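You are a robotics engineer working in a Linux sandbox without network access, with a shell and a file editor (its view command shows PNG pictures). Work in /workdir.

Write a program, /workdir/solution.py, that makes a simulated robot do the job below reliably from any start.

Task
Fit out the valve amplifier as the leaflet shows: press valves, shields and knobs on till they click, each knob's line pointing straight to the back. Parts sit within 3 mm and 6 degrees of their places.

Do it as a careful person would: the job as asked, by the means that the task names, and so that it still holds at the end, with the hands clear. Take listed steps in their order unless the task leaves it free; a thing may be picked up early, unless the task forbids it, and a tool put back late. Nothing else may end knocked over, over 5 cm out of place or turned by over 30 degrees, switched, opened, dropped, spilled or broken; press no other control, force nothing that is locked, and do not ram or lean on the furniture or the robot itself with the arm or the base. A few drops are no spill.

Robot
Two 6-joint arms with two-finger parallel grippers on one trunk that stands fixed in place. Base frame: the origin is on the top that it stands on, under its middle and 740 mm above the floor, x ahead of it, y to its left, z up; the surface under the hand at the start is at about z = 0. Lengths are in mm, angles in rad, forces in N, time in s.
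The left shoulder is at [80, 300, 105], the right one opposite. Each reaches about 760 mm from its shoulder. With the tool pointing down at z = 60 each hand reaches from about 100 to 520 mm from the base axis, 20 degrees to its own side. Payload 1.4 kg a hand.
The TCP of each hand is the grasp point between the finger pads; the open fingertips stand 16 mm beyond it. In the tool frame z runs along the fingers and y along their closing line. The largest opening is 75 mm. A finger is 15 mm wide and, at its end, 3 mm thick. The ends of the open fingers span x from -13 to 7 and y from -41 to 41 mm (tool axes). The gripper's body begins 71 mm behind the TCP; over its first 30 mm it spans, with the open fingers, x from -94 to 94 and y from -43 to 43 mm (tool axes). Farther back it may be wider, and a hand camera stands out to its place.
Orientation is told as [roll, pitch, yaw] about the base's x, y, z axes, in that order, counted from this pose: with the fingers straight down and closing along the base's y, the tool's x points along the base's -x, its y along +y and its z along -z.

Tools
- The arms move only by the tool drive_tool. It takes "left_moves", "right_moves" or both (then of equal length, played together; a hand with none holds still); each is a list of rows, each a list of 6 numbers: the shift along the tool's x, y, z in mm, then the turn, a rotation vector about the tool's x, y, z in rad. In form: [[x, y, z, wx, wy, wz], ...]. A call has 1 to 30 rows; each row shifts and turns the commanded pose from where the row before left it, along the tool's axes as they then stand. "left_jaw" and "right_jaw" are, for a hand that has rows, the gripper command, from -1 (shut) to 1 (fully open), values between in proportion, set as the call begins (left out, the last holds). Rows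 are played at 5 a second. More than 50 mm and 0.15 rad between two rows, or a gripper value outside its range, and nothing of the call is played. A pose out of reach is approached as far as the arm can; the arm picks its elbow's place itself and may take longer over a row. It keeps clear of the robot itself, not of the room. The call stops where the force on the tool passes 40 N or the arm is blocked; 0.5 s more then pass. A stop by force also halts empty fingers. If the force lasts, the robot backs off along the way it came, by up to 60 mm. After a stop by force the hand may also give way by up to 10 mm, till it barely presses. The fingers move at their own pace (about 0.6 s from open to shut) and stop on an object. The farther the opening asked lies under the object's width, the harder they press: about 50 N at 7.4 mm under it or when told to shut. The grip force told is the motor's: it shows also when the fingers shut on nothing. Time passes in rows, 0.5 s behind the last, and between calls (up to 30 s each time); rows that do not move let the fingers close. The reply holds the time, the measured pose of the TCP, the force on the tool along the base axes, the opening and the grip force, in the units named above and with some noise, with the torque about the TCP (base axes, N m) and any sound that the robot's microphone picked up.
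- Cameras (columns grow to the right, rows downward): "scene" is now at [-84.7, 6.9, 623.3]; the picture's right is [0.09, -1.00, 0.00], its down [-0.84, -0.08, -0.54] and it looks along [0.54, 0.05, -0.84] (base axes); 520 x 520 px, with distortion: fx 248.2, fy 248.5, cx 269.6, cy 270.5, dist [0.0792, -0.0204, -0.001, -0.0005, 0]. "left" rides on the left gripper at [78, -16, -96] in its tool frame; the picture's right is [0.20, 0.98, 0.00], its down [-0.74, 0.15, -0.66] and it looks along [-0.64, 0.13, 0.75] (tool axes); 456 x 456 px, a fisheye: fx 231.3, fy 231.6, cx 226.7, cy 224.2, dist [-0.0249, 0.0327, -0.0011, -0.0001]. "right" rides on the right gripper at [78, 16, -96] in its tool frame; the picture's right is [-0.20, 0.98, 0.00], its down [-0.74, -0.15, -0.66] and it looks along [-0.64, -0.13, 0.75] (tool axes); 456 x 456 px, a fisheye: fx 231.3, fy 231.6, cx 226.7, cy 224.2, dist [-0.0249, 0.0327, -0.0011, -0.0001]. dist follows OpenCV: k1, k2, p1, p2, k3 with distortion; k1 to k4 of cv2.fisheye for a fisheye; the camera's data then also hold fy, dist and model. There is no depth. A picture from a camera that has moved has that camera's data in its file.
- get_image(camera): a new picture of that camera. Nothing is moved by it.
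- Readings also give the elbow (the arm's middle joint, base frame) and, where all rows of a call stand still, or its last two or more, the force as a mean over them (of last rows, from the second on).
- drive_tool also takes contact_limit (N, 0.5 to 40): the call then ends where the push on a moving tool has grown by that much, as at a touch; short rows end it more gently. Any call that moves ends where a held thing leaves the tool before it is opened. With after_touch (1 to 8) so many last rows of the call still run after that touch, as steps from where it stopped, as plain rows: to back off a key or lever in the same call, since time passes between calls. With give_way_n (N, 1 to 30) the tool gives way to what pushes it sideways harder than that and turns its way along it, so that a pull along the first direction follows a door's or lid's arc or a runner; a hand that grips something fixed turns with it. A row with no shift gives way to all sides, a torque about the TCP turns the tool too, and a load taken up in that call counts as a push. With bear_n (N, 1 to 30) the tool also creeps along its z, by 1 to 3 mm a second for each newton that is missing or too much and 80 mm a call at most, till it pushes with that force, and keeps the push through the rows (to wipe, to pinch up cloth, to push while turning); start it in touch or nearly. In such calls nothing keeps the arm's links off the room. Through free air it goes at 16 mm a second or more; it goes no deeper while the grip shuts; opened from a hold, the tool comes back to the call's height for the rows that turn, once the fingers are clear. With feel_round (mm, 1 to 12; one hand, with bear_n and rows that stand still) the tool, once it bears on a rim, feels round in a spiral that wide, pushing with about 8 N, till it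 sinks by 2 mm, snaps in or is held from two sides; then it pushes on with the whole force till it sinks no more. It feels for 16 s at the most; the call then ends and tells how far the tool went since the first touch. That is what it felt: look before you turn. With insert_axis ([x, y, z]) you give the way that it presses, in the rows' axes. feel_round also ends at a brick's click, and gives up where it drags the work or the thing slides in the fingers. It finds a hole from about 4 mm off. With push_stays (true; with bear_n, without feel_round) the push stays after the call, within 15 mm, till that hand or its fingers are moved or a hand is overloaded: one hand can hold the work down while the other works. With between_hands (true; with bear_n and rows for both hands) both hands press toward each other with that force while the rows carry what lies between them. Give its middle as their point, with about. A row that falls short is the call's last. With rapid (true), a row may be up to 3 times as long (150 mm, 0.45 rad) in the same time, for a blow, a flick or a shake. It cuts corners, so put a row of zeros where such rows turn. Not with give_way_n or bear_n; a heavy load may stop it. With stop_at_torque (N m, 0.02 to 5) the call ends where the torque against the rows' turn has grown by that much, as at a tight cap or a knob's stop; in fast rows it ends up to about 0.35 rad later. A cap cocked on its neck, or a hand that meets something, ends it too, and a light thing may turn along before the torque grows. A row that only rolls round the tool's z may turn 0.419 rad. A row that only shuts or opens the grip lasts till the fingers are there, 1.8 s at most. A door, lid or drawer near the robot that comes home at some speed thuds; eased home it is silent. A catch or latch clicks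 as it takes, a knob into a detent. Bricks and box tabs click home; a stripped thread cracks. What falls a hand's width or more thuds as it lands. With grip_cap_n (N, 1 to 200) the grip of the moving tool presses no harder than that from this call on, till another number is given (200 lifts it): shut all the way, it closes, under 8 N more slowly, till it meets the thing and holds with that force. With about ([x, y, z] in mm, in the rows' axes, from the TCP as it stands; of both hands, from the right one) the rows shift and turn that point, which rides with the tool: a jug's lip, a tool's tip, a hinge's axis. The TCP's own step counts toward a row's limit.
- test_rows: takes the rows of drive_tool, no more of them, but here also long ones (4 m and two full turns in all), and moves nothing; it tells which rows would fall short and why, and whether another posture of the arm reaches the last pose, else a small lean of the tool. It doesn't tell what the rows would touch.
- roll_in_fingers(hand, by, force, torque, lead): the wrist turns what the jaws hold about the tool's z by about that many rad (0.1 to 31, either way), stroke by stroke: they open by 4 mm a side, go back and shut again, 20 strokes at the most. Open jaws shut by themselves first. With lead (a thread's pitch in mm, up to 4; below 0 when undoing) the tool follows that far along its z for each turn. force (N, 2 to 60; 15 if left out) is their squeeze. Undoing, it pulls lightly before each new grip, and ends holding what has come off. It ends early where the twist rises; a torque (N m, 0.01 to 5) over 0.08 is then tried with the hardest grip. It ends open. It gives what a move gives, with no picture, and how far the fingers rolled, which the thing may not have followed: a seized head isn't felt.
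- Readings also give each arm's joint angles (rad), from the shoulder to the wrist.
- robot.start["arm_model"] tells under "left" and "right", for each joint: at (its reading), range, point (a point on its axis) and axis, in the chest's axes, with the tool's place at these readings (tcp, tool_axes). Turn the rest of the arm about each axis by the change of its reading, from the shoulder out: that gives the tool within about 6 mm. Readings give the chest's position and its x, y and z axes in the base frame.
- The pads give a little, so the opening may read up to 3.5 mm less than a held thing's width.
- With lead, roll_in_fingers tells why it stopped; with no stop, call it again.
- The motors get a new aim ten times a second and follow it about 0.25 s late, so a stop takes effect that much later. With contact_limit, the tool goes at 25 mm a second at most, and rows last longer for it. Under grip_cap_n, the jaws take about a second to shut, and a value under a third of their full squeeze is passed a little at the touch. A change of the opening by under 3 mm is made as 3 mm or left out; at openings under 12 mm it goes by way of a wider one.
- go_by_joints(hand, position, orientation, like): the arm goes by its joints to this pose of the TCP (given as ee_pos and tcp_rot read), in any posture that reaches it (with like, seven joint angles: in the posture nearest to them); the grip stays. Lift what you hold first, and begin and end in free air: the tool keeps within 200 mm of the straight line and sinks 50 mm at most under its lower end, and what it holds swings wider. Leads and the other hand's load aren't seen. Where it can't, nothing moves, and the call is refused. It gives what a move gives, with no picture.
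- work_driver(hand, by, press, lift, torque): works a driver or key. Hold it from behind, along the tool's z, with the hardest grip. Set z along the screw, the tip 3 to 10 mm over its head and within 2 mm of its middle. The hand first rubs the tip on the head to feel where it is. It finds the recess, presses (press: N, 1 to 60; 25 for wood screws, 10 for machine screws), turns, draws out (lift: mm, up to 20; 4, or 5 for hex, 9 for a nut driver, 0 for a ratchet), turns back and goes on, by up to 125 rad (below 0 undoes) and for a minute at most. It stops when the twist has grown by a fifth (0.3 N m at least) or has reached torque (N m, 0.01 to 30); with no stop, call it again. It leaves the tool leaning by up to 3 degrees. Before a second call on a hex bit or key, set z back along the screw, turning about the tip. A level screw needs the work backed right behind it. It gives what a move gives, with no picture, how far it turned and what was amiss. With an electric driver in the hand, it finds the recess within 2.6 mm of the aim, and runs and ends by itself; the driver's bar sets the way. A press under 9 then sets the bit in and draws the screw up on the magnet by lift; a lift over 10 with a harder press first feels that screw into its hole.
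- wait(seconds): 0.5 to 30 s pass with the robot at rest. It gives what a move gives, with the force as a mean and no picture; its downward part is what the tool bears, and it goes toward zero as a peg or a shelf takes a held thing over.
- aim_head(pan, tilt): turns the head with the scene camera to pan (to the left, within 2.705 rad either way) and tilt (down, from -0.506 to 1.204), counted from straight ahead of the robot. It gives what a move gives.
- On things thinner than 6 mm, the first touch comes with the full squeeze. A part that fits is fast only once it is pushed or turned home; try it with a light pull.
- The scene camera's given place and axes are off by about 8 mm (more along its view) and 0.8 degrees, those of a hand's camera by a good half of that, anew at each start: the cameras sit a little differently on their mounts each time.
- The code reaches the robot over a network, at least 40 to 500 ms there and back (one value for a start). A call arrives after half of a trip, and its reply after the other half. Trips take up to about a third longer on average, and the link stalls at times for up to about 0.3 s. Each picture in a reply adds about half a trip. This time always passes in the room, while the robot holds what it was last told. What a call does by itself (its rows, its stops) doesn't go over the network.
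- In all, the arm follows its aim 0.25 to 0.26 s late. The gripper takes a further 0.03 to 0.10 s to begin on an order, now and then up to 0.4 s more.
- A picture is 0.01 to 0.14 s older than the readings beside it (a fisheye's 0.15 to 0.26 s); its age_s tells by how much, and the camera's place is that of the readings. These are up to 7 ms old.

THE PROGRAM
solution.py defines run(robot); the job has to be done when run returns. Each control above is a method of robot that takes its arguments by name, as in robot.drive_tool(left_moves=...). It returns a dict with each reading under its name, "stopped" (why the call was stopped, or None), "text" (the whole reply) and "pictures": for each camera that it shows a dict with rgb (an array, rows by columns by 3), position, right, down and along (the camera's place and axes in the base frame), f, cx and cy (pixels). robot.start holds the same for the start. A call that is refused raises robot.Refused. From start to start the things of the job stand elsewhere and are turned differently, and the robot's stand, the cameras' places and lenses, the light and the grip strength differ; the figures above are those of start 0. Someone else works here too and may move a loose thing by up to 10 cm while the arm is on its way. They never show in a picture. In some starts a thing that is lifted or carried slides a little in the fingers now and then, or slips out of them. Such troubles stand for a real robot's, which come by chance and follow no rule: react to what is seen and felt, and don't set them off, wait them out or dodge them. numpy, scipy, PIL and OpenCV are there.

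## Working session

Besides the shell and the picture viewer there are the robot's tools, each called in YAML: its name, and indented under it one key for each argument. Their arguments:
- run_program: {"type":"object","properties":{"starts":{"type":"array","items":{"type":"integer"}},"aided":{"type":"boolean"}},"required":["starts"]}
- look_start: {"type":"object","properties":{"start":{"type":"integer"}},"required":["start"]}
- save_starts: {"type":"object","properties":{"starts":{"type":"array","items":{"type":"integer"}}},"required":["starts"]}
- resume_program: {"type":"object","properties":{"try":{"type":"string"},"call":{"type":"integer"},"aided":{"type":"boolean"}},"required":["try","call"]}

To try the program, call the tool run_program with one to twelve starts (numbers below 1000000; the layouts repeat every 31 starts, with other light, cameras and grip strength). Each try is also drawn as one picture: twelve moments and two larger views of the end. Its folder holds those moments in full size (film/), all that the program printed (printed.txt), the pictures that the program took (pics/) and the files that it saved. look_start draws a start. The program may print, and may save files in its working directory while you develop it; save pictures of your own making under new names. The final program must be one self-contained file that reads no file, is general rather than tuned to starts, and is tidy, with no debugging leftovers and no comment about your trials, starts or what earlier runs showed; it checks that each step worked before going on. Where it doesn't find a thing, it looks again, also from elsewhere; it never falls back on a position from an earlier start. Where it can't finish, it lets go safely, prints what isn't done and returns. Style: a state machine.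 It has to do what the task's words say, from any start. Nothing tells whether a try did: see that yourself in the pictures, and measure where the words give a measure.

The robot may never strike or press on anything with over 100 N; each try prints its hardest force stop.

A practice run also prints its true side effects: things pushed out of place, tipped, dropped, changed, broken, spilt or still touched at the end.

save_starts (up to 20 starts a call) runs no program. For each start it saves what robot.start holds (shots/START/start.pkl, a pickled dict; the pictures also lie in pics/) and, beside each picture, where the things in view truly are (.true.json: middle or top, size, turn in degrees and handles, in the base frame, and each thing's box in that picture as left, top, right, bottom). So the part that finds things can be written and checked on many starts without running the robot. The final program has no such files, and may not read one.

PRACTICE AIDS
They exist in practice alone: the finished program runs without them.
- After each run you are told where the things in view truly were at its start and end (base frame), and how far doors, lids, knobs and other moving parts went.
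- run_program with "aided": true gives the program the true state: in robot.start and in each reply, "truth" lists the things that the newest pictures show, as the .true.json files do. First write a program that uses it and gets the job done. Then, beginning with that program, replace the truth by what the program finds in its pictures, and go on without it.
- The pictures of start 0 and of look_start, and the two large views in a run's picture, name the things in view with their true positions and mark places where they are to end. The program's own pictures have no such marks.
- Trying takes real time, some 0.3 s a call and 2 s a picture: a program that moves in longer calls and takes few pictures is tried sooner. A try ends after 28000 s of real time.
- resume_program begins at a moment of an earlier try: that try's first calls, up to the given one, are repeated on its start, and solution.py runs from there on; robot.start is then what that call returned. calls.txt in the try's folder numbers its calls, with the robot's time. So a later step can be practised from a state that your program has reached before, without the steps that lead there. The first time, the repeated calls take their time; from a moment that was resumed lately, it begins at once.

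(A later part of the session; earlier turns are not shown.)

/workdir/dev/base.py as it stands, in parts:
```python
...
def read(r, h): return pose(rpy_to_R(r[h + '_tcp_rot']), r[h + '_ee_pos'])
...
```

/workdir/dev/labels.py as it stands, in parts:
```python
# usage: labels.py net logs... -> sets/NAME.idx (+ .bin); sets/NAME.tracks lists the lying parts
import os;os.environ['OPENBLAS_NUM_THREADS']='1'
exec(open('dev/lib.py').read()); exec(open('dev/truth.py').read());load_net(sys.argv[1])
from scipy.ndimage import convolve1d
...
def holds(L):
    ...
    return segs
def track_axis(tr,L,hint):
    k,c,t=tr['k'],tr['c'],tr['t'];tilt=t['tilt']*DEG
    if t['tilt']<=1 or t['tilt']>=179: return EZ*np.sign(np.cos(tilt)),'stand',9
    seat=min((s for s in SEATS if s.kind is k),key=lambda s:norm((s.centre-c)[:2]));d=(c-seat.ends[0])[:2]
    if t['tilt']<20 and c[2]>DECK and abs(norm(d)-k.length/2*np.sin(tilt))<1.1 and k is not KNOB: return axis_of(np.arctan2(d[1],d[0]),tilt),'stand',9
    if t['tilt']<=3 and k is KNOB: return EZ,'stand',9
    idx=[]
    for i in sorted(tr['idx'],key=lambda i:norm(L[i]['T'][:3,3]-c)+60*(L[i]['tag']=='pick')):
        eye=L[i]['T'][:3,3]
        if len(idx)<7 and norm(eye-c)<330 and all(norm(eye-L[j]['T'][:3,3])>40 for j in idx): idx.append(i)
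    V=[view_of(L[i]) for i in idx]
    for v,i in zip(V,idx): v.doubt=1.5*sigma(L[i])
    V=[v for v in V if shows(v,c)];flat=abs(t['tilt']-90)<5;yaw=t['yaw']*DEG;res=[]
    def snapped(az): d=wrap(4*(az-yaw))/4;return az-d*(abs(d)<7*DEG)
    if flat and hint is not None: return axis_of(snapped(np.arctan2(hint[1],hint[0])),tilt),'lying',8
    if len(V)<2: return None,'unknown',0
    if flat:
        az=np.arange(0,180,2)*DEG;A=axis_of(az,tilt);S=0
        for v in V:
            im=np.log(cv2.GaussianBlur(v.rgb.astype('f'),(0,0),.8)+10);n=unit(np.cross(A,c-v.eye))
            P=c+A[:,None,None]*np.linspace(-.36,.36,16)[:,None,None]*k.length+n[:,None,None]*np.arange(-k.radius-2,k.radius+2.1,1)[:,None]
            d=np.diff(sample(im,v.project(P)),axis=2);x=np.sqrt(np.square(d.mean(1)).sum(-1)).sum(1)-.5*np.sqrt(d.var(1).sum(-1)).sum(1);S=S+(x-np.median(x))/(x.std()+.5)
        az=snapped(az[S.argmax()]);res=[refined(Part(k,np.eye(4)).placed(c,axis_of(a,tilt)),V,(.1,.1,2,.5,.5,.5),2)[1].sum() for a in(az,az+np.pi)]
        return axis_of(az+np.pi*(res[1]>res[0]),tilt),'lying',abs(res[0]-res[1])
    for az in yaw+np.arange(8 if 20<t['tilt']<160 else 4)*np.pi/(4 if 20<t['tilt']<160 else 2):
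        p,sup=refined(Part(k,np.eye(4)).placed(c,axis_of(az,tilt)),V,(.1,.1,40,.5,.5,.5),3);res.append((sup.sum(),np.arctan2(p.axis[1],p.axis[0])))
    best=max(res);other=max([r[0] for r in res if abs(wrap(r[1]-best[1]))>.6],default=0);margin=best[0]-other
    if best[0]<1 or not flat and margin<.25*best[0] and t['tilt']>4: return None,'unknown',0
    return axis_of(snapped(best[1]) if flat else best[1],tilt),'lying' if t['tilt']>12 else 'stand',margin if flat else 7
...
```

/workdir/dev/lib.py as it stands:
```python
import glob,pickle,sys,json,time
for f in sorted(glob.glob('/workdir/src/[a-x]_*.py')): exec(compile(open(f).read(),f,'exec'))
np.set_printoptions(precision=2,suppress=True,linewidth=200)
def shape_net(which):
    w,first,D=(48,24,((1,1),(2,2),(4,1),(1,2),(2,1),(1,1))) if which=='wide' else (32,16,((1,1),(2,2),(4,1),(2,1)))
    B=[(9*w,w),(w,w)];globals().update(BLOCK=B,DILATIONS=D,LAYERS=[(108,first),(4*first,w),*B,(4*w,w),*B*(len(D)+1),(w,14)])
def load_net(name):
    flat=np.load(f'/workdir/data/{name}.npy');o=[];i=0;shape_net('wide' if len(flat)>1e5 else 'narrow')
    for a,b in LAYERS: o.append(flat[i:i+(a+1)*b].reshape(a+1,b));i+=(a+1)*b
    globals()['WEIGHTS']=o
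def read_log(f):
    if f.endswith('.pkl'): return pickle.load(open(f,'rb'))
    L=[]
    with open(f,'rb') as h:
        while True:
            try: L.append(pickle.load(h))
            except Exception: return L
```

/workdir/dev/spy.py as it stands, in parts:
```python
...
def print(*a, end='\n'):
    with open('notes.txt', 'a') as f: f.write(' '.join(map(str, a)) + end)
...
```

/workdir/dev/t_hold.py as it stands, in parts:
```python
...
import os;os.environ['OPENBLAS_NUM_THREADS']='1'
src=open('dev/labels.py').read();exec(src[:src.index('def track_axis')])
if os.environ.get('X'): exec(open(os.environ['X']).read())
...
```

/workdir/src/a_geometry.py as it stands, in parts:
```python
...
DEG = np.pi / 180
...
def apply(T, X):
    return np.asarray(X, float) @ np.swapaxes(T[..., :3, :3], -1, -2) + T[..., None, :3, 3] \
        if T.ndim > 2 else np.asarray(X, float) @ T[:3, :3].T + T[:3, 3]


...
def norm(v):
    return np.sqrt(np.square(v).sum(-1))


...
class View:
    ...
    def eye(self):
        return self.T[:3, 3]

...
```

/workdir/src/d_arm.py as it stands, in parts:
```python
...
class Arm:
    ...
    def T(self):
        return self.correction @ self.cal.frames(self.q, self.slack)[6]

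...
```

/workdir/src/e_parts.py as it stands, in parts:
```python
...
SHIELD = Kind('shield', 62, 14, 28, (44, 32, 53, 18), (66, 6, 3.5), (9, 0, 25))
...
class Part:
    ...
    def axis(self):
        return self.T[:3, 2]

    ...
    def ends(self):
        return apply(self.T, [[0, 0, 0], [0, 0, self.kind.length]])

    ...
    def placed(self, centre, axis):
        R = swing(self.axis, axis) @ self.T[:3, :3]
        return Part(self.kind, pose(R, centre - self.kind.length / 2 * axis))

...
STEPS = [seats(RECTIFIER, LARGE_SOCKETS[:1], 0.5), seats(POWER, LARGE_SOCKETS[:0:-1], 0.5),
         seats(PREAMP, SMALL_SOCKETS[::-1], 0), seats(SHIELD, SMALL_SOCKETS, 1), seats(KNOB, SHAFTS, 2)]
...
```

```bash
cd /workdir && cat > dev/p_shield.py <<'E'
import os;os.environ['OPENBLAS_NUM_THREADS']='1'
src=open('dev/labels.py').read();exec(src[:src.index('def track_axis')].replace('load_net(sys.argv[1])',''))
R=[]
for f in sys.argv[2:]:
    L=read_log(f)
    for s in holds(L):
        if s['kind'] is not SHIELD: continue
        for o in s['O']:
            true=Part(SHIELD,np.eye(4)).placed(o['c'] if o['s']>.8 else apply(o['tool'],o['m']).clip(o['c']-.5,o['c']+.5),o['tool'][:3,:3]@o['a'])
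            seat=min(STEPS[3],key=lambda s:norm(s.ends[0]-true.ends[0]));e=L[o['idx'][0]]
            R.append(dict(run=os.path.basename(f)[:-4],i=o['idx'][0],tag=o['tag'],foot=true.ends[0]-seat.ends[0],lean=true.axis[:2]/DEG,sd=o['sd'],seg=id(s),y=seat.T[1,3],arm=s['arm'],phi=np.arctan2(o['a'][0],-o['a'][2])/DEG,p=e['patches'],
               pre=[(np.array(t['centre'])-e['amp']-seat.ends[0],t['tilt']) for t in e['truth'] if 'preamp' in t['name'] and norm(np.array(t['centre'])-e['amp']-seat.centre)<15],est=(o['tool']@e['held'][1])[:3,3]-seat.ends[0]))
pickle.dump(R,open(sys.argv[1],'wb'))
E
python3 dev/p_shield.py /tmp/sh.pkl data/024*.log data/023*.log; python3 - <<'E'
import pickle,numpy as np
np.set_printoptions(precision=1,suppress=True,linewidth=200)
R=pickle.load(open('/tmp/sh.pkl','rb'));T=[]
for a,b,c in zip(R,R[1:],R[2:]):
    if a['tag']=='align' and b['tag']=='press' and a['run']==b['run']: T.append((a,b,c))
print(len(T));z=np.array([b['foot'][2] for a,b,c in T]);print(np.histogram(z,np.arange(-1,12,1)))
n=np.linalg.norm
for lo,hi in((-2,2.5),(2.5,5),(5,8),(8,99)):
    S=[(a,b) for a,b,c in T if lo<=b['foot'][2]<hi]
    print(lo,hi,len(S),'align off',np.percentile([n(a['foot'][:2]) for a,b in S],[10,50,90]),'press off',np.percentile([n(b['foot'][:2]) for a,b in S],[10,50,90]),'lean',np.percentile([n(b['lean']) for a,b in S],[10,50,90]),'align z',np.percentile([a['foot'][2] for a,b in S],[10,50,90]))
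for a,b,c in T[:75:2]: print(a['run'][-2:],a['i'],a['arm'][0],int(a['y']),'al',a['foot'],a['lean'].round(),'pr',b['foot'],b['lean'].round(),'nx',c['tag'][:3],c['foot'],c['lean'].round(),b['pre'][:1])
E
```

```text
230
(array([  0,   6,  11,   0,   0,   2,  64, 133,  12,   1,   0,   0]), array([-1,  0,  1,  2,  3,  4,  5,  6,  7,  8,  9, 10, 11]))
-2 2.5 17 align off [0.3 0.6 1.1] press off [0.2 0.6 0.9] lean [0.9 1.6 4. ] align z [ 7.3 11.  13.3]
2.5 5 2 align off [1.2 1.7 2.1] press off [0.7 0.7 0.8] lean [4.4 4.8 5.2] align z [15.7 17.  18.3]
5 8 209 align off [1.2 2.3 3.1] press off [1.  2.  2.9] lean [0.6 1.9 4.4] align z [ 9.3 12.1 15.3]
8 99 2 align off [ 2.7  6.5 10.2] press off [2.8 6.3 9.7] lean [10.4 12.8 15.2] align z [23.9 30.7 37.6]
32 218 r 55 al [ 1.5  0.3 12.8] [-1. -2.] pr [ 1.3 -0.4  5.8] [-1. -1.] nx ret [ 1.5  0.2 12.1] [-1. -1.] [(array([ 0.,  0., 28.]), 1)]
32 240 r 55 al [ 0.7 -0.3 13.3] [-0.  1.] pr [0.4 0.1 0.8] [0. 2.] nx lif [   7.2 -135.8  -33. ] [ 24. -52.] []
32 271 r 0 al [ 1.7  0.1 12.9] [-2.  0.] pr [ 1.5 -0.6  6.1] [-1.  1.] nx pic [ 0.1 -0.5  5.9] [ 1. -1.] [(array([ 0.,  0., 28.]), 0)]
32 291 l 0 al [2.1 0.2 9.9] [-2. -0.] pr [1.8 0.6 6.1] [-1. -1.] nx lif [ 150.7 -294.3  -40.2] [-29. -49.] [(array([ 0.,  0., 28.]), 0)]
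32 328 r -55 al [-2.   1.  14.3] [ 1. -2.] pr [-2.  -0.1  5.7] [ 1. -1.] nx pic [-1.6 -1.4  5.9] [ 0. -0.] [(array([ 0.,  0., 28.]), 0)]
32 348 r -55 al [ 2.3  0.5 10.3] [-2. -0.] pr [2.  0.2 6.2] [-2.  0.] nx ret [14.4  3.6 18.5] [-10.  -3.] [(array([ 0.,  0., 28.]), 0)]
32 370 r -55 al [ 2.7  0.8 11.3] [-1. -1.] pr [2.5 0.4 6.2] [-1. -1.] nx ret [ 0.6  2.5 19.5] [ 5. -2.] [(array([ 2.,  0., 30.]), 5)]
32 388 r -55 al [ 2.9  0.1 10.3] [ 1. -0.] pr [ 2.7 -0.1  5.9] [1. 0.] nx ret [ 2.6  0.3 12.6] [ 1. -2.] [(array([ 2.,  0., 30.]), 4)]
32 402 r -55 al [ 0.9 -1.4 12.4] [1. 0.] pr [ 0.8 -1.7  6.1] [2. 1.] nx ret [ 1.5 -0.7 11.5] [ 1. -1.] [(array([ 2.,  0., 30.]), 3)]
32 422 r -55 al [ 0.2  0.6 13.2] [-9. -2.] pr [0.6 0.3 1.7] [-8. -0.] nx lif [  44.5 -130.   -32.1] [ 45. -35.] [(array([-3.,  0., 30.]), 5)]
34 245 r 55 al [ 8.5  7.2 39.3] [-15.  -7.] pr [ 8.   7.  38.3] [-15.  -5.] nx pic [ 0.3 -0.5  1.6] [-4.  1.] [(array([ 5.,  5., 29.]), 15)]
34 289 l 55 al [ 2.4 -0.7 14.3] [-4.  1.] pr [1.5 0.  6.2] [-3. -0.] nx lif [ 134.4 -136.5  -41.9] [ 10. -56.] [(array([ 0.,  0., 29.]), 1)]
34 314 r 0 al [-0.2  0.5 10.1] [-2. -1.] pr [-0.3  0.1  1.1] [-1. -1.] nx pic [-0.3 -0.8  1.2] [0. 1.] [(array([ 0.,  0., 28.]), 0)]
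34 342 l 0 al [ 2.   0.8 13.3] [-4. -0.] pr [1.6 1.6 6.7] [-3. -1.] nx ret [ 2.5  1.5 12.8] [-0.  1.] [(array([ 0.,  0., 28.]), 0)]
34 372 l 0 al [ 2.7  0.1 12.3] [-4. -1.] pr [2.  1.2 6.4] [-1. -1.] nx ret [ 2.2  1.4 11.1] [0. 1.] [(array([ 1.,  0., 28.]), 1)]
34 402 l 0 al [ 2.7 -1.  13.6] [-3. -1.] pr [2.2 1.1 6.1] [-0. -1.] nx ret [ 3.2  1.5 11. ] [0. 1.] [(array([ 1.,  0., 28.]), 1)]
35 197 r 0 al [ 0.4  0.5 11.9] [ 0. -1.] pr [-1.  -0.3  6.5] [2. 1.] nx ret [ 2.   1.4 12.5] [ 1. -1.] [(array([ 0.,  0., 28.]), 1)]
35 223 r 0 al [ 1.9  0.7 12.3] [-4.  1.] pr [ 0.9 -0.5  6.5] [-0.  1.] nx ret [ 1.8 -0.9 10.4] [1. 0.] [(array([ 0.,  0., 28.]), 1)]
35 263 r 0 al [ 2.4 -0.7 10.6] [-4.  3.] pr [ 2.  -1.4  6.1] [-1.  1.] nx ret [ 2.4 -1.  12.3] [-1. -1.] [(array([ 1.,  0., 28.]), 1)]
35 301 r 0 al [ 1.8  1.3 13.9] [-1. -0.] pr [ 2.6 -0.5  5.8] [1. 1.] nx ret [ 2.7 -0.2  8.7] [ 2. -0.] [(array([ 2.,  1., 29.]), 4)]
35 333 r 0 al [ 3.1  1.5 12.1] [0. 1.] pr [2.9 1.2 5.5] [1. 1.] nx ret [ 3.2  1.2 10.7] [ 0. -0.] [(array([ 2.,  1., 29.]), 4)]
35 365 r 0 al [ 3.2  1.  12.1] [-5.  1.] pr [3.2 1.  6.8] [-5.  1.] nx ret [ 2.   1.3 10. ] [-0. -1.] [(array([ 1.,  0., 29.]), 1)]
35 395 r 0 al [ 3.2  0.9 12.8] [-4. -1.] pr [2.7 0.3 6.3] [-3.  0.] nx ret [ 2.6  1.3 13.2] [ 7. -0.] [(array([ 1.,  0., 29.]), 2)]
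36 207 r 55 al [ 1.2  0.8 11.1] [-1. -1.] pr [1.  0.3 6.2] [-1. -0.] nx pic [-0.5  0.6  1.6] [ 0. -0.] [(array([ 1.,  0., 28.]), 1)]
36 230 l 55 al [ 1.9  0.1 12. ] [-3.  0.] pr [1.1 0.7 6.3] [-1. -1.] nx ret [ 2.5 -0.2 13.3] [-1.  0.] [(array([ 1.,  0., 28.]), 1)]
36 256 l 55 al [ 2.  -0.4 13.2] [-3. -0.] pr [1.1 0.4 6.5] [-1. -1.] nx ret [ 2.2 -0.1 12.8] [-0.  1.] [(array([ 1.,  0., 28.]), 2)]
36 302 l 55 al [ 2.1 -1.1 13.1] [-2.  1.] pr [ 1.7 -0.5  5.9] [-1.  0.] nx ret [ 2.1 -1.1 12.1] [-2.  1.] [(array([ 1.,  1., 29.]), 3)]
36 316 l 55 al [ 0.5  0.3 11.9] [ 3. -0.] pr [0.2 0.7 1.2] [ 4. -1.] nx lif [  58.1 -245.2  -33. ] [-46.  34.] [(array([ 3.,  0., 29.]), 6)]
36 369 r -55 al [ 2.4 -0.3 10.2] [-4.  1.] pr [ 2.2 -0.8  6.9] [-4.  2.] nx pic [ 1.8 -0.7  5.7] [ 2. -0.] [(array([ 1.,  0., 28.]), 1)]
36 401 r -55 al [ 2.2  0.8 13.8] [-4. -1.] pr [1.4 0.1 6.8] [-4. -0.] nx lif [ 104.2 -314.2  -32.7] [-56.  13.] [(array([ 1.,  0., 28.]), 1)]
36 445 r 0 al [-0.3  2.3 13.3] [-1. -3.] pr [-0.2  1.1  6.1] [-1. -2.] nx pic [0.  1.7 5.6] [1. 1.] [(array([ 0.,  0., 28.]), 0)]
38 177 r 55 al [ 0.3  0.9 13.3] [-1. -1.] pr [-0.6 -0.2  0.9] [-1. -0.] nx pic [-0.  -0.5  1.1] [ 1. -0.] [(array([ 1.,  0., 28.]), 2)]
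38 199 l 55 al [ 2.6 -0.5 11.2] [-3.  1.] pr [ 2.3 -0.   6.3] [-2.  0.] nx ret [ 7.2 -0.9 13.1] [-4.  2.] [(array([ 1.,  0., 28.]), 2)]
38 227 l 55 al [ 3.  -0.3 11.6] [-2. -1.] pr [2.5 0.3 6.1] [-0. -1.] nx ret [ 2.6 -0.1 11.5] [5. 0.] [(array([ 2.,  0., 29.]), 4)]
38 255 l 55 al [ 3.2 -1.1  9.7] [ 0. -1.] pr [ 2.9 -0.7  5.4] [ 2. -1.] nx ret [ 1.8 -1.  13.7] [11. -1.] [(array([ 2.,  0., 29.]), 5)]
38 285 l 55 al [ 0.9 -0.  10.3] [-4.  0.] pr [2.3 1.6 6.9] [-4. -1.] nx ret [ 1.5  1.2 12.6] [0. 0.] [(array([ 0.,  0., 30.]), 1)]
38 327 l 55 al [ 2.5 -0.7 11.9] [-4.  1.] pr [ 2.4 -0.5  6.5] [-3.  1.] nx ret [ 2.6 -1.9 16.7] [13. -0.] [(array([ 1., -1., 30.]), 3)]
38 366 r 0 al [ 1.5  0.3 11.8] [-3. -1.] pr [ 1.6 -0.5  6.3] [-2.  1.] nx ret [ 1.4 -1.1 13.2] [-3. -0.] [(array([ 0.,  0., 28.]), 1)]
```

```bash
cd /workdir && tail -1 data/net1.log; pgrep -f train.py | wc -l; grep -n "feel_round\|bear_n" dev/x*.py src_v0/*.py | cut -c1-220; grep -l "feel" runs/*/printed.txt | head; grep -rh "heard" runs/024_start32/calls.txt | head -3; head -c 600 runs/024_start32/calls.txt
```

```text
86000 9332s ce 0.225 err 1.25 pooled [0.95 1.38 1.06 1.47]
2
1 0.2 s test_rows
2 4.7 s drive_tool
3 4.9 s test_rows
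4 9.4 s drive_tool
5 9.6 s test_rows
6 14.7 s drive_tool
7 14.9 s get_image
8 15.7 s test_rows
9 21.9 s drive_tool
10 25.4 s drive_tool
11 25.6 s get_image
12 26.1 s test_rows
13 32.4 s drive_tool
14 33.7 s drive_tool
15 33.9 s get_image
16 34.4 s test_rows
17 40.9 s drive_tool
18 42.2 s drive_tool
19 42.3 s get_image
20 42.8 s test_rows
21 49.1 s drive_tool
22 53.1 s drive_tool
23 53.3 s get_image
24 53.7 s test_rows
25 58.4 s drive_tool
26 58.5 s get_image
27 58.9 s test_rows
28 63.1 s drive_tool
29 63.3 s get_image
30 63.7 s test_rows
3
```

```bash
cd /workdir; tail -3 data/net1.log; ps aux | grep train | head -3; ls; ls src dev; wc -l src/*.py
```

```text
82000 8898s ce 0.236 err 1.29 pooled [0.98 1.42 1.1  1.49]
84000 9166s ce 0.231 err 1.27 pooled [0.97 1.42 1.09 1.49]
86000 9332s ce 0.225 err 1.25 pooled [0.95 1.38 1.06 1.47]
agent     7697  0.0  0.0   4320  2660 ?        S    00:01   0:00 grep train
build.py
data
dev
kin.py
lst.py
mont.py
pics
runs
sets
shots
solution.py
src
src_v0
src_v1
src_v2
src_v3
start0
dev:
amp.py
base.py
cal.pkl
cal1.py
cal2.py
collect.py
ed.py
embed.py
flip.py
flips.txt
lab0.py
label_all.sh
labels.py
labels0.py
layouts.py
lib.py
map.pkl
map0.pkl
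meas.py
mk_layouts.py
mkmap.py
mkmap2.py
mkmap3.py
names.py
notes.sh
p_seq.py
p_shield.py
pack.py
pics1.pkl
print.b64
show.py
spy.py
stiff.py
t_cal.py
t_find.py
t_fric.py
t_held.py
t_hold.py
t_id.py
t_line.py
t_line2.py
t_line3.py
t_plan.py
t_post.py
t_self.py
t_self2.py
train.py
train_v0.py
truth.py
v_al.py
v_knob.py
v_lab.py
v_seq.py
v_tracks.py
vis.py
x1.py
x2.py
x3.py
x4.py
x_common.py

src:
a_geometry.py
b_amp.py
c_space.py
d_arm.py
e_parts.py
f_sight.py
f_table.py
g_plan.py
h_job.py
w_weights.py
   235 src/a_geometry.py
   212 src/b_amp.py
   173 src/c_space.py
   248 src/d_arm.py
   103 src/e_parts.py
   230 src/f_sight.py
   135 src/f_table.py
   196 src/g_plan.py
   511 src/h_job.py
  1337 src/w_weights.py
  3380 total
```

```bash
cd /workdir; cat src/h_job.py
```

```text
# ---------------------------------------------------------------- the job

SEARCH = [np.zeros(3)] * 3 + [turn(2, k * 2.4) @ EX * (1.2 + 0.1 * k) for k in range(9)]
MOST_ROUNDS, MOST_SETBACKS = 70, 80


class Job:
    """The state machine: each state is a method that does one step, checks it, and gives the next state."""

    def __init__(self, robot):
        self.robot, self.rng, self.arms, self.table = robot, np.random.default_rng(0), [], None
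        self.seats, self.part, self.plan, self.hold, self.watcher = [], None, None, None, None
        self.reaching, self.reviewed, self.last_seen, self.posts, self.refitted = False, False, {}, [], []
        self.rounds = self.searches = self.mishaps = self.misses = 0

    def run(self):
        state, setbacks = self.start, 0
        while state and setbacks < MOST_SETBACKS:
            try:
                state = state()
            except (Setback, self.robot.Refused) as setback:
                print(f'Setback in {state.__name__}: {setback}')
                state, setbacks = self.recover, setbacks + 1
        self.finish()

    # -------- moving

    @property
    def held(self):
        """The part in the fingers, in the tool's frame."""
        return self.hold and self.hold.aimed

    def other(self, arm):
        return self.arms[arm is self.arms[0]]

    def obstacles(self, arm, but=None):
        return self.table.solids(but) + self.other(arm).solids()

    def space(self, arm, avoid=(), opening=None):
        load = self.held.balls() if self.hold and arm is self.plan.arm else None
        return Space(arm, [*self.obstacles(arm), *avoid], opening, load)

    def go(self, arm, q, avoid=(), **options):
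        space = self.space(arm, avoid, options.get('opening'))
        for _ in range(3):
            way = space.route(arm.q, q, self.rng)
            if way is not None and arm.can_follow(way):
                return arm.glide(way, **options)
        raise NoWay(f'there is no clear way for the {arm.name} arm')

    def make_room(self, arm):
        """A short move to where an arm has more room."""
        steps, space = self.rng.normal(size=(300, 6)), self.space(arm)
        steps *= self.rng.uniform(25, 70, (300, 1)) / travel(steps)[:, None]
        room = np.array([space.clearances(arm.q + fraction * steps).clip(max=25) for fraction in (0, 0.15, 0.4, 0.7, 1)])
        worth = np.where((room > room[0].clip(max=10) - 1).all((0, 2)), room[-1].sum(1) - steps[:, 1:3].sum(1), -np.inf)
        if worth.max() > -np.inf:
            with suppress(NoWay):
                arm.follow([arm.q, arm.q + steps[worth.argmax()]], pace=12)

    def park(self, *arms, avoid=()):
        for arm in arms:
            if travel(arm.q - arm.rest) > 25:
                try:
                    self.go(arm, arm.rest, avoid)
                except NoWay:
                    self.make_room(self.other(arm))
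                    self.make_room(arm)
                    self.go(arm, arm.rest)
            if arm.opening < 70:
                arm.grip(75)

    def let_go(self):
        """Opens the fingers and draws them back, as far as that way is clear."""
        arm, self.hold = self.plan.arm, None
        arm.grip(self.plan.opening)
        way = arm.line(backed(arm.T))
        room = self.space(arm).clearances(np.array(way))[:, 1:]
        self.reaching, clear = False, np.cumprod((room > room[0].clip(max=0) - 3).all(1)).sum()
        if clear > 1:
            arm.follow(way[:clear], pace=12)

    def lay_down(self):
        """Lowers the held part till it touches something, and lets go."""
        arm, part = self.plan.arm, self.held.changed(self.plan.arm.T)
        self.last_seen[part.kind] = part.centre
        with suppress(Setback):
            arm.follow(arm.line(moved(arm.T, (self.table.ground(part.centre) - part.ends[:, 2].min()) * EZ)), contact_limit=12)
        self.let_go()

    # -------- looking

    def views_of(self, target, count, part=None, distance=(130, 200), steepness=0.4, avoid=(), earlier=()):
        """Pictures of a target, or the part there, from directions that differ from each other and from earlier ones."""
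        views = []
        for arm in sorted(self.arms, key=lambda arm: norm(arm.cal.base[:3, 3] - target)):
            if len(views) < count:
                self.park(self.other(arm), avoid=avoid)
                shunned = [*avoid, part.solid()] if part else avoid
                q, eyes = viewpoints(arm, self.obstacles(arm, part), target, self.rng, distance, steepness, shunned)
                towards, left = unit(eyes - target), np.ones(len(q), bool)
                while len(views) < count and left.any() and (~left).sum() < count + 4:
                    variety = np.min([left * 0.9] + [norm(towards - unit(v.eye - target)) for v in (*earlier, *views)], 0)
                    best = np.where(left, variety + 0.3 * towards[:, 2] - travel(q - arm.q) / 2500, -np.inf).argmax()
                    left[best] = False
                    with suppress(NoWay):
                        self.go(arm, q[best], avoid)
                        views.append(arm.look())
        return views

    def scan(self, tiles, focus):
        """Gives views till each tile has been seen from two sides, first those near the focus."""
        targets = np.array([tile + (self.table.ground(tile) + 25) * EZ for tile in tiles])
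        seen, last, views = np.zeros(len(tiles)), np.zeros((len(tiles), 3)), []
        while seen.min() < 2:
            k = np.where(seen < 2, norm(targets - focus), np.inf).argmin()
            target = (targets[k] + targets[(seen < 2) & (norm(targets - targets[k]) < 170)].mean(0)) / 2
            seen[k] += 0.5
            for view in self.views_of(target, 1, None, (170, 240), 0.65, UNSEEN, views):
                towards = unit(view.eye - targets)
                shown = (norm(targets - view.eye) < 285) & (towards[:, 2] > 0.55) & (norm(towards - last) > 0.35) & \
                    view.inside(view.project(targets), 45) & unhidden(view.eye, targets, self.table.solids() + [view.hand])
                seen[shown], last[shown] = np.floor(seen[shown]) + 1, towards[shown]
                views.append(view)
                yield view

    def post_watcher(self):
        """Takes the free arm to where its camera sees the held part over its seat, unlike all cameras before."""
        plan, arm, watcher, kind = self.plan, self.plan.arm, self.other(self.plan.arm), self.held.kind
        foot, low = plan.seat.ends[0] + (kind.entry + 7) * EZ, moved(self.goal_tool(), (kind.entry + 7) * EZ)
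        home = arm.readings_for(self.goal_tool())
        leading = home + arm.push_lead(home, foot, min(arm.push_limit(home, foot), HARDEST_PUSH))
        taken = [solid for q in (arm.q, home, leading, arm.readings_for(backed(low))) for solid in arm.solids(q, plan.opening, 21)]
        around = [solid for solid in self.table.solids() if solid.distance(foot) > 2] + arm.solids(arm.readings_for(low), margin=0)
        known = [unit(apply(low, arm.cal.mount[:3, 3]) - foot), *self.posts]
        for q, direction in watching_posts(watcher, self.table.solids(), taken, around, self.held.changed(low), known, self.rng):
            with suppress(NoWay):
                self.go(watcher, q)
                self.watcher, self.posts = watcher, self.posts + [direction]
                return

    def check_place(self):
        """The part is where the hand is going; small differences are taken over."""
        part, view = self.plan.part, self.plan.arm.look()
        seen, support = refined(part, [view], (0.7, 0.7, 0.01 if part.tilt < 5 * DEG else 5, 6, 6, 1))
        if support.sum() > 0.15 and norm(seen.ends - part.ends).max() < 11:
            part.T = seen.T
        elif part.tries % 3:
            raise Setback(f'the {part.kind.name} is not where it was')

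    def look_after(self, part, views):
        """Takes over small moves of a part that the views happen to show; tells whether it is still there."""
        seen, support = self.table.settled(part, self.table.plain_views(part, views))
        if np.sort(support)[:-1].sum() > 0.6:
            part.T = seen.T
        return not len(support) or support.max() > 0.1

    def lose(self, part):
        print(f'A {part.kind.name} is not where it was.')
        (self.table.fitted if part in SEATS else self.table.loose).remove(part)
        self.last_seen[part.kind], self.searches = part.centre, 0

    def verify(self, seat, views):
        """Takes a part off the list of the fitted ones if the views show that it isn't home."""
        part, support = refined(seat, views, (4, 4, 0.01, 1.5, 1.5, 5))
        if support.sum() > 0.9 and part.ends[0, 2] > seat.ends[0, 2] + 4:
            print(f'A {seat.kind.name} is not home.')
            self.table.fitted.remove(seat)
            self.table.loose.append(part)
        elif len(self.table.plain_views(seat, views)) > 1 and support.max() < 0.1:
            self.lose(seat)
        elif seat.kind is KNOB and self.refitted.count(seat) < 2:
            knob, worth = with_line(part, views)
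            if worth > 0.5 and knob.T[0, 0] < np.cos(4.5 * DEG):
                print("A knob's line does not point to the back.")
                self.table.fitted.remove(seat)
                self.table.loose.append(knob)
                self.refitted.append(seat)

    # -------- the held part

    def holds(self):
        return -6 < self.plan.arm.opening - self.plan.grip.width < 8

    def measure_held(self, watched=False, pushing=False):
        """Looks at how the part sits in the fingers; gives the part in the world."""
        own, outside = self.plan.arm.look(pushing), self.watcher.look() if watched and self.watcher else None
        if not self.holds():
            raise Setback(f'the {self.held.kind.name} has slipped from the fingers')
        if pushing:
            self.hold.loosen(3, 1.2)
        if self.plan.grip is self.held.kind.across:
            self.hold.see(own, outside, len(self.posts))
        return self.held.changed(own.tool)

    def goal_tool(self):
        """The pose of the tool, near the planned one, that brings the part as it is now held to the goal."""
        goal, R = self.plan.goal, self.plan.goal_tool[:3, :3]
        if self.plan.seat and self.held.kind is KNOB:
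            return goal.T @ inv(self.held.T)
        R = swing(R @ self.held.axis, goal.axis) @ R
        return pose(R, goal.ends[0] - R @ self.held.ends[0])

    def over_valve(self):
        """Whether the hand holds a shield that is well down over the valve of its seat."""
        if self.held.kind is not SHIELD or not self.plan.seat:
            return False
        offset = apply(self.plan.arm.T, self.held.ends[0]) - self.plan.seat.ends[0]
        return norm(offset[:2]) < 8 and offset[2] < 42

    def twist_to(self, T):
        """How far the tool has to turn to take the pose T; it must be able to."""
        arm = self.plan.arm
        twist = norm(rotvec(T[:3, :3] @ arm.T[:3, :3].T))
        if twist > (10 if self.over_valve() else 25) * DEG or joint_margin(arm.readings_for(self.goal_tool())) < 0.03:
            raise Setback(f'the {self.held.kind.name} has turned in the fingers')
        return twist

    # -------- states

    def start(self):
        picture = self.robot.start['pictures']['scene']
        for pan, tilt in ((0, 1.0), (0.3, 0.9), (-0.3, 0.9), (0, 0.7)):
            world = locate_amplifier(View(picture, given_pose(picture)))
            if world is not None:
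                self.table, self.arms = Table(world), [Arm(self.robot, name, world) for name in SIDE]
                return self.calibrate
            self.robot.aim_head(pan=pan, tilt=tilt)
            picture = self.robot.get_image(camera='scene')['pictures']['scene']
        return None

    def calibrate(self):
        """Each arm looks at the print on the deck from a dozen postures that differ as much as they can."""
        for arm in self.arms:
            self.park(*self.arms, avoid=UNSEEN)
            q, _ = viewpoints(arm, self.obstacles(arm), np.array([-25, 0, DECK + 20]), self.rng, (180, 250), 0.55, UNSEEN)
            visited = [arm.q]
            while len(arm.cal.samples) < 12 and len(visited) < min(25, len(q)):
                visited.append(q[(norm(q[:, None] - visited).min(1) * (len(visited) > 1) - 0.15 * norm(q - arm.q)).argmax()])
                with suppress(NoWay):
                    self.go(arm, visited[-1], UNSEEN)
                    arm.look()
            if len(arm.cal.samples) < 12:
                raise Setback(f'the {arm.name} camera does not find the print')
        return self.survey

    def survey(self):
        """Looks at the table on both sides of the amplifier, for the boards and the parts."""
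        table = self.table
        views = [view for side in (-1, 1) for view in self.scan(TILES[side * TILES[:, 1] > 200], [165, 440 * side, 0])]
        table.boards = {side: T for side in (-1, 1) if (T := locate_board(views, side)) is not None}
        if len(table.boards) < 2:
            raise Setback('the boards are not both in sight')
        table.find_parts([find for view in views for find in table.finds_in(view)], views)
        return self.choose

    def search(self):
        """Looks for parts that are lacking, from where one was last seen outwards."""
        table, views, finds = self.table, [], []
        self.searches += 1
        kind = next(kind for kind in KINDS if table.lacking(kind))
        for view in self.scan(TILES, self.last_seen.get(kind, [0, -295 if kind in (SHIELD, KNOB) else 295, 0])):
            views.append(view)
            finds += table.finds_in(view)
            table.find_parts(finds, views, len(views) > 12)
            if not table.lacking(kind):
                self.searches = 0
                break
        return self.choose

    def choose(self):
        """Takes up the first of the leaflet's steps that isn't done, with a part that is in its way or easy to take."""
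        table, self.plan, self.watcher, self.posts = self.table, None, None, []
        self.seats = next(filter(None, ([seat for seat in step if seat not in table.fitted] for step in STEPS)), [])
        self.rounds += 1
        if any(arm.popped for arm in self.arms) or not self.seats and not self.reviewed:
            return self.review
        if not self.seats or self.rounds > MOST_ROUNDS:
            return None
        parts = [part for part in table.loose if part.kind is self.seats[0].kind]
        if table.lacking(*KINDS) and self.searches < (1 if parts else 4):
            return self.search
        if not parts:
            return None
        self.part = min(parts, key=lambda part: part.tries - 3 * any(map(part.blocks, self.seats)) + 0.5 * part.tilt)
        self.part.tries += 1
        return self.inspect

    def inspect(self):
        """A close look at the chosen part from several sides, till it is clear how it lies; and at its neighbours."""
        part, table, views = self.part, self.table, []
        for count in (2 if part.tilt < 5 * DEG else 3, 2, 2):
            views += self.views_of(part.centre, count, part, steepness=0.75 if part.kind is KNOB else 0.4, earlier=views)
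            seen, support, lead = table.any_way_up(part, views)
            seen, worth = with_line(seen, views) if part.kind is KNOB else (seen, 1)
            if lead > (1.0 if seen.tilt < 1 * DEG else 1.6) and (worth > 0.5 or seen.tilt > 45 * DEG) or \
                    support.sum() < 0.15 and len(table.plain_views(part, views)) > 1:
                break
        if np.sort(support)[:-1].sum() < 0.35:
            table.mistaken.append(part)
            self.lose(part)
            return self.choose
        part.T = (seen if part.kind is KNOB else Part(part.kind, np.eye(4)).placed(seen.centre, seen.axis)).T
        gone = [other for other in table.loose if 0 < norm(other.centre - part.centre) < 140 and not self.look_after(other, views)]
        for other in gone * (part.tries < 3):
            self.lose(other)
        return self.choose if gone and part.tries < 3 else self.make_plan

    def make_plan(self):
        part, table = self.part, self.table
        seats = [seat for seat in self.seats if part.stands_at(seat)] or \
            [seat for seat in self.seats if not any(other.blocks(seat) for other in table.loose if other is not part)] or self.seats
        obstacles = {arm: table.solids(part) + self.other(arm).solids(self.other(arm).rest, 75) for arm in self.arms}
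        kind, planners = part.kind, []
        for grip, play, count in [(kind.across, 13, 40), (kind.across, 7, 80), (kind.by_ends, 13, 80)][:3 if kind.by_ends else 2]:
            planners.append(Planner(table, obstacles, part, grip, grip.width + play, self.rng))
            plan = planners[-1].direct(seats, part)
            if plan.cost > (99 if part.stands_at(seats[0]) else 16 + 8 * part.tries):
                plan = min(plan, planners[-1].by_way_of_rest(planners[0], seats, count) or plan, key=lambda plan: plan.cost)
            if plan.cost < np.inf:
                self.plan = plan
                return self.pick
        raise Setback(f'no grasp reaches the {part.kind.name}')

    def pick(self):
        plan, arm, part = self.plan, self.plan.arm, self.plan.part
        self.park(self.other(arm))
        self.go(arm, arm.readings_for(backed(part.T @ plan.grasp)), opening=plan.opening)
        self.check_place()
        arm.settle(backed(part.T @ plan.grasp), 4)
        self.reaching = True
        arm.follow(arm.line(part.T @ plan.grasp), pace=12)
        self.check_place()
        arm.settle(part.T @ plan.grasp, 2.5)
        arm.aim(np.zeros(3), (part.T @ plan.grasp)[:3, 3], within=1.0, tries=3)
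        arm.grip(0, plan.grip.force)
        if not self.holds():
            raise Setback(f'the fingers closed to {arm.opening:.0f} mm on the {part.kind.name}')
        self.hold, self.misses, self.mishaps = Hold(part.changed(inv(arm.T))), 0, 0
        self.table.loose.remove(part)
        if plan.seat and part.stands_at(plan.seat) and part.kind is not KNOB and part.tries < 4:
            self.post_watcher()
            self.measure_held(True)
            return self.align if part.kind is SHIELD else self.press
        return self.lift

    def lift(self):
        arm, part = self.plan.arm, self.measure_held()
        self.park(self.other(arm))
        self.watcher, self.posts = None, []
        clear = [seat.ends[0, 2] + part.kind.lift + 6 for seat in SEATS if part.stands_at(seat)]
        arm.follow(arm.line(moved(arm.T, (max(clear[0] - part.ends[0, 2], 2) if clear else 26) * EZ)), pace=8)
        self.measure_held()
        return self.carry

    def carry(self):
        plan, arm = self.plan, self.plan.arm
        planner = Planner(self.table, {arm: self.obstacles(arm)}, plan.part, plan.grip, plan.opening, self.rng)
        goals = chain([plan.goal] * (self.mishaps < 3), islice(planner.resting_places(arm), 200), [plan.part])
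        self.plan = plan = planner.onward(plan, inv(self.held.T), goals) or plan
        self.go(arm, arm.readings_for(moved(self.goal_tool(), (plan.part.kind.lift + 12 if plan.seat else 24) * EZ)))
        if not plan.seat:
            return self.put_down
        self.misses = 0
        self.post_watcher()
        return self.line_up

    def line_up(self):
        """Brings the part straight above its seat; a shield must be well centred before it goes down over its valve."""
        arm, seat, kind = self.plan.arm, self.plan.seat, self.held.kind
        for attempt in range(6):
            self.measure_held(True)
            above = moved(self.goal_tool(), kind.lift * EZ)
            twist, offset = self.twist_to(above), apply(arm.T, self.held.ends[0]) - seat.ends[0] - kind.lift * EZ
            if twist < 2.5 * DEG and norm(offset[:2]) < 2 + 0.2 * attempt:
                return self.align
            arm.follow(arm.line(above), pace=6)
            if kind is not SHIELD:
                return self.align
            arm.aim(self.held.ends[0], seat.ends[0] + kind.lift * EZ, within=0.8, tries=3)
        raise Setback(f'the {kind.name} does not come to rest above its seat')

    def align(self):
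        """Brings the foot to where the shoulder alone lowers it into the mouth of the seat."""
        arm, kind = self.plan.arm, self.held.kind
        shift = kind.entry * EZ + SEARCH[self.misses]
        mouth = self.plan.seat.ends[0] + shift
        for attempt in range(8):
            foot = self.held.ends[0]
            hover = arm.raised(moved(self.goal_tool(), shift), foot, 7)
            if self.twist_to(hover) > (1.5 + 0.25 * attempt) * DEG or not 3 < (apply(arm.T, foot) - mouth)[2] < 12:
                arm.follow(arm.line(hover), pace=6)
            elif attempt and norm(arm.wrist_step(foot, mouth)[1]) < 0.45 + 0.07 * attempt:
                return self.press
            arm.aim(foot, mouth)
            self.measure_held(True)
        if norm(arm.wrist_step(self.held.ends[0], mouth)[1]) > 3:
            raise Setback(f'the {kind.name} does not come to the mouth of its seat')
        return self.press

    def press(self):
        """Tries lightly whether the part has found its way in, then pushes harder and harder till it clicks."""
        arm, seat, kind, foot = self.plan.arm, self.plan.seat, self.held.kind, self.held.ends[0]
        level, goal, arm.clicked = seat.ends[0, 2], self.goal_tool(), False
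        limit = min(arm.push_limit(arm.readings_for(goal), seat.ends[0]), HARDEST_PUSH, kind.snap + 8)
        trial = min(kind.trial, limit)
        arm.sink(foot, min(level + kind.entry - (6 if kind is KNOB else 3), apply(arm.T, foot)[2] - 1))
        arm.push_till_click(goal, foot, (trial / 2, trial) if trial else ())
        if not arm.clicked:
            inside = self.measure_held(True, True).ends[0, 2] < level + kind.sunk
            if not inside and not self.misses % 2:
                return self.retry
            if inside and kind is KNOB:
                goal = self.goal_tool()
                arm.follow(arm.line(moved(goal, 2 * EZ)), pace=5)
        arm.push_till_click(goal, foot, np.linspace(trial, limit, int((limit - trial) / 4) + 2)[1:])
        if arm.clicked:
            return self.release
        if kind.least - 1 < limit < kind.snap > kind.least and \
                (kind is SHIELD or self.measure_held(True, True).ends[0, 2] < level + kind.sunk - 2):
            return self.leave
        return self.retry

    def retry(self):
        """Lifts the part for a try a little to the side; one that stays down at its seat is fast already."""
        arm, seat, kind = self.plan.arm, self.plan.seat, self.held.kind
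        self.misses += 1
        arm.relax()
        arm.sink(self.held.ends[0], seat.ends[0, 2] + kind.entry + 7)
        if self.misses % 4 == 2:
            self.post_watcher()
        if self.measure_held(True, True).ends[0, 2] < seat.ends[0, 2] + 2:
            return self.release
        if self.misses == len(SEARCH):
            raise Setback(f'the {kind.name} does not find its way in')
        return self.align

    def release(self):
        arm, seat = self.plan.arm, self.plan.seat
        self.table.fitted.append(seat)
        self.hold, self.reviewed = None, False
        arm.relax()
        self.let_go()
        self.verify(seat, [arm.look()] + ([self.watcher.look()] if self.watcher else []))
        return self.choose

    def leave(self):
        """This grasp can't press the part home; it stays standing in its seat, to be taken again from above."""
        self.table.loose.append(Part(self.held.kind, moved(self.plan.seat.T, 5 * EZ), self.plan.part.tries // 2))
        self.hold = None
        self.plan.arm.relax()
        self.let_go()
        return self.choose

    def put_down(self):
        arm = self.plan.arm
        self.measure_held()
        self.twist_to(self.goal_tool())
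        arm.settle(moved(self.goal_tool(), 20 * EZ), 6)
        arm.follow(arm.line(moved(self.goal_tool(), -1.5 * EZ)), pace=6)
        self.table.loose.append(Part(self.held.kind, arm.T @ self.held.T, self.plan.part.tries))
        self.let_go()
        return self.choose

    def review(self):
        """Looks at all that is fitted and not hidden under a shield."""
        views = [view for y in (70, -70) for view in self.views_of(np.array([-40, y, DECK + 20]), 2, None, (150, 210), 0.75)]
        self.reviewed = True
        for arm in self.arms:
            arm.popped = False
        for seat in list(self.table.fitted):
            if not any(other.kind is SHIELD and other is not seat and other.blocks(seat) for other in self.table.fitted + self.table.loose):
                self.verify(seat, views)
        return self.choose

    def recover(self):
        """After a setback the hand comes clear, with the part if it still holds it."""
        if not self.table:
            return None
        if self.hold:
            self.mishaps += 1
            with suppress(Setback):
                self.plan.arm.relax()
            if self.holds() and self.mishaps < 6:
                self.hold.loosen(5, 2)
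                return self.leave if self.over_valve() else self.lift
            self.last_seen[self.held.kind], self.searches = apply(self.plan.arm.T, self.held.centre), 0
            if self.holds():
                self.lay_down()
        if self.reaching:
            self.reaching = False
            self.let_go()
        if any(len(arm.cal.samples) < 12 for arm in self.arms):
            return self.calibrate
        return self.choose if len(self.table.boards) == 2 else self.survey

    def finish(self):
        with suppress(Setback, self.robot.Refused):
            if self.hold:
                self.lay_down()
        for arm in self.arms * 2:
            with suppress(Setback, self.robot.Refused):
                self.park(arm)
        undone = [seat.kind.name for seat in SEATS if not self.table or seat not in self.table.fitted]
        print('Not fitted: ' + ', '.join(undone) if undone else 'All valves, shields and knobs are fitted.')


def run(robot):
    Job(robot).run()
```

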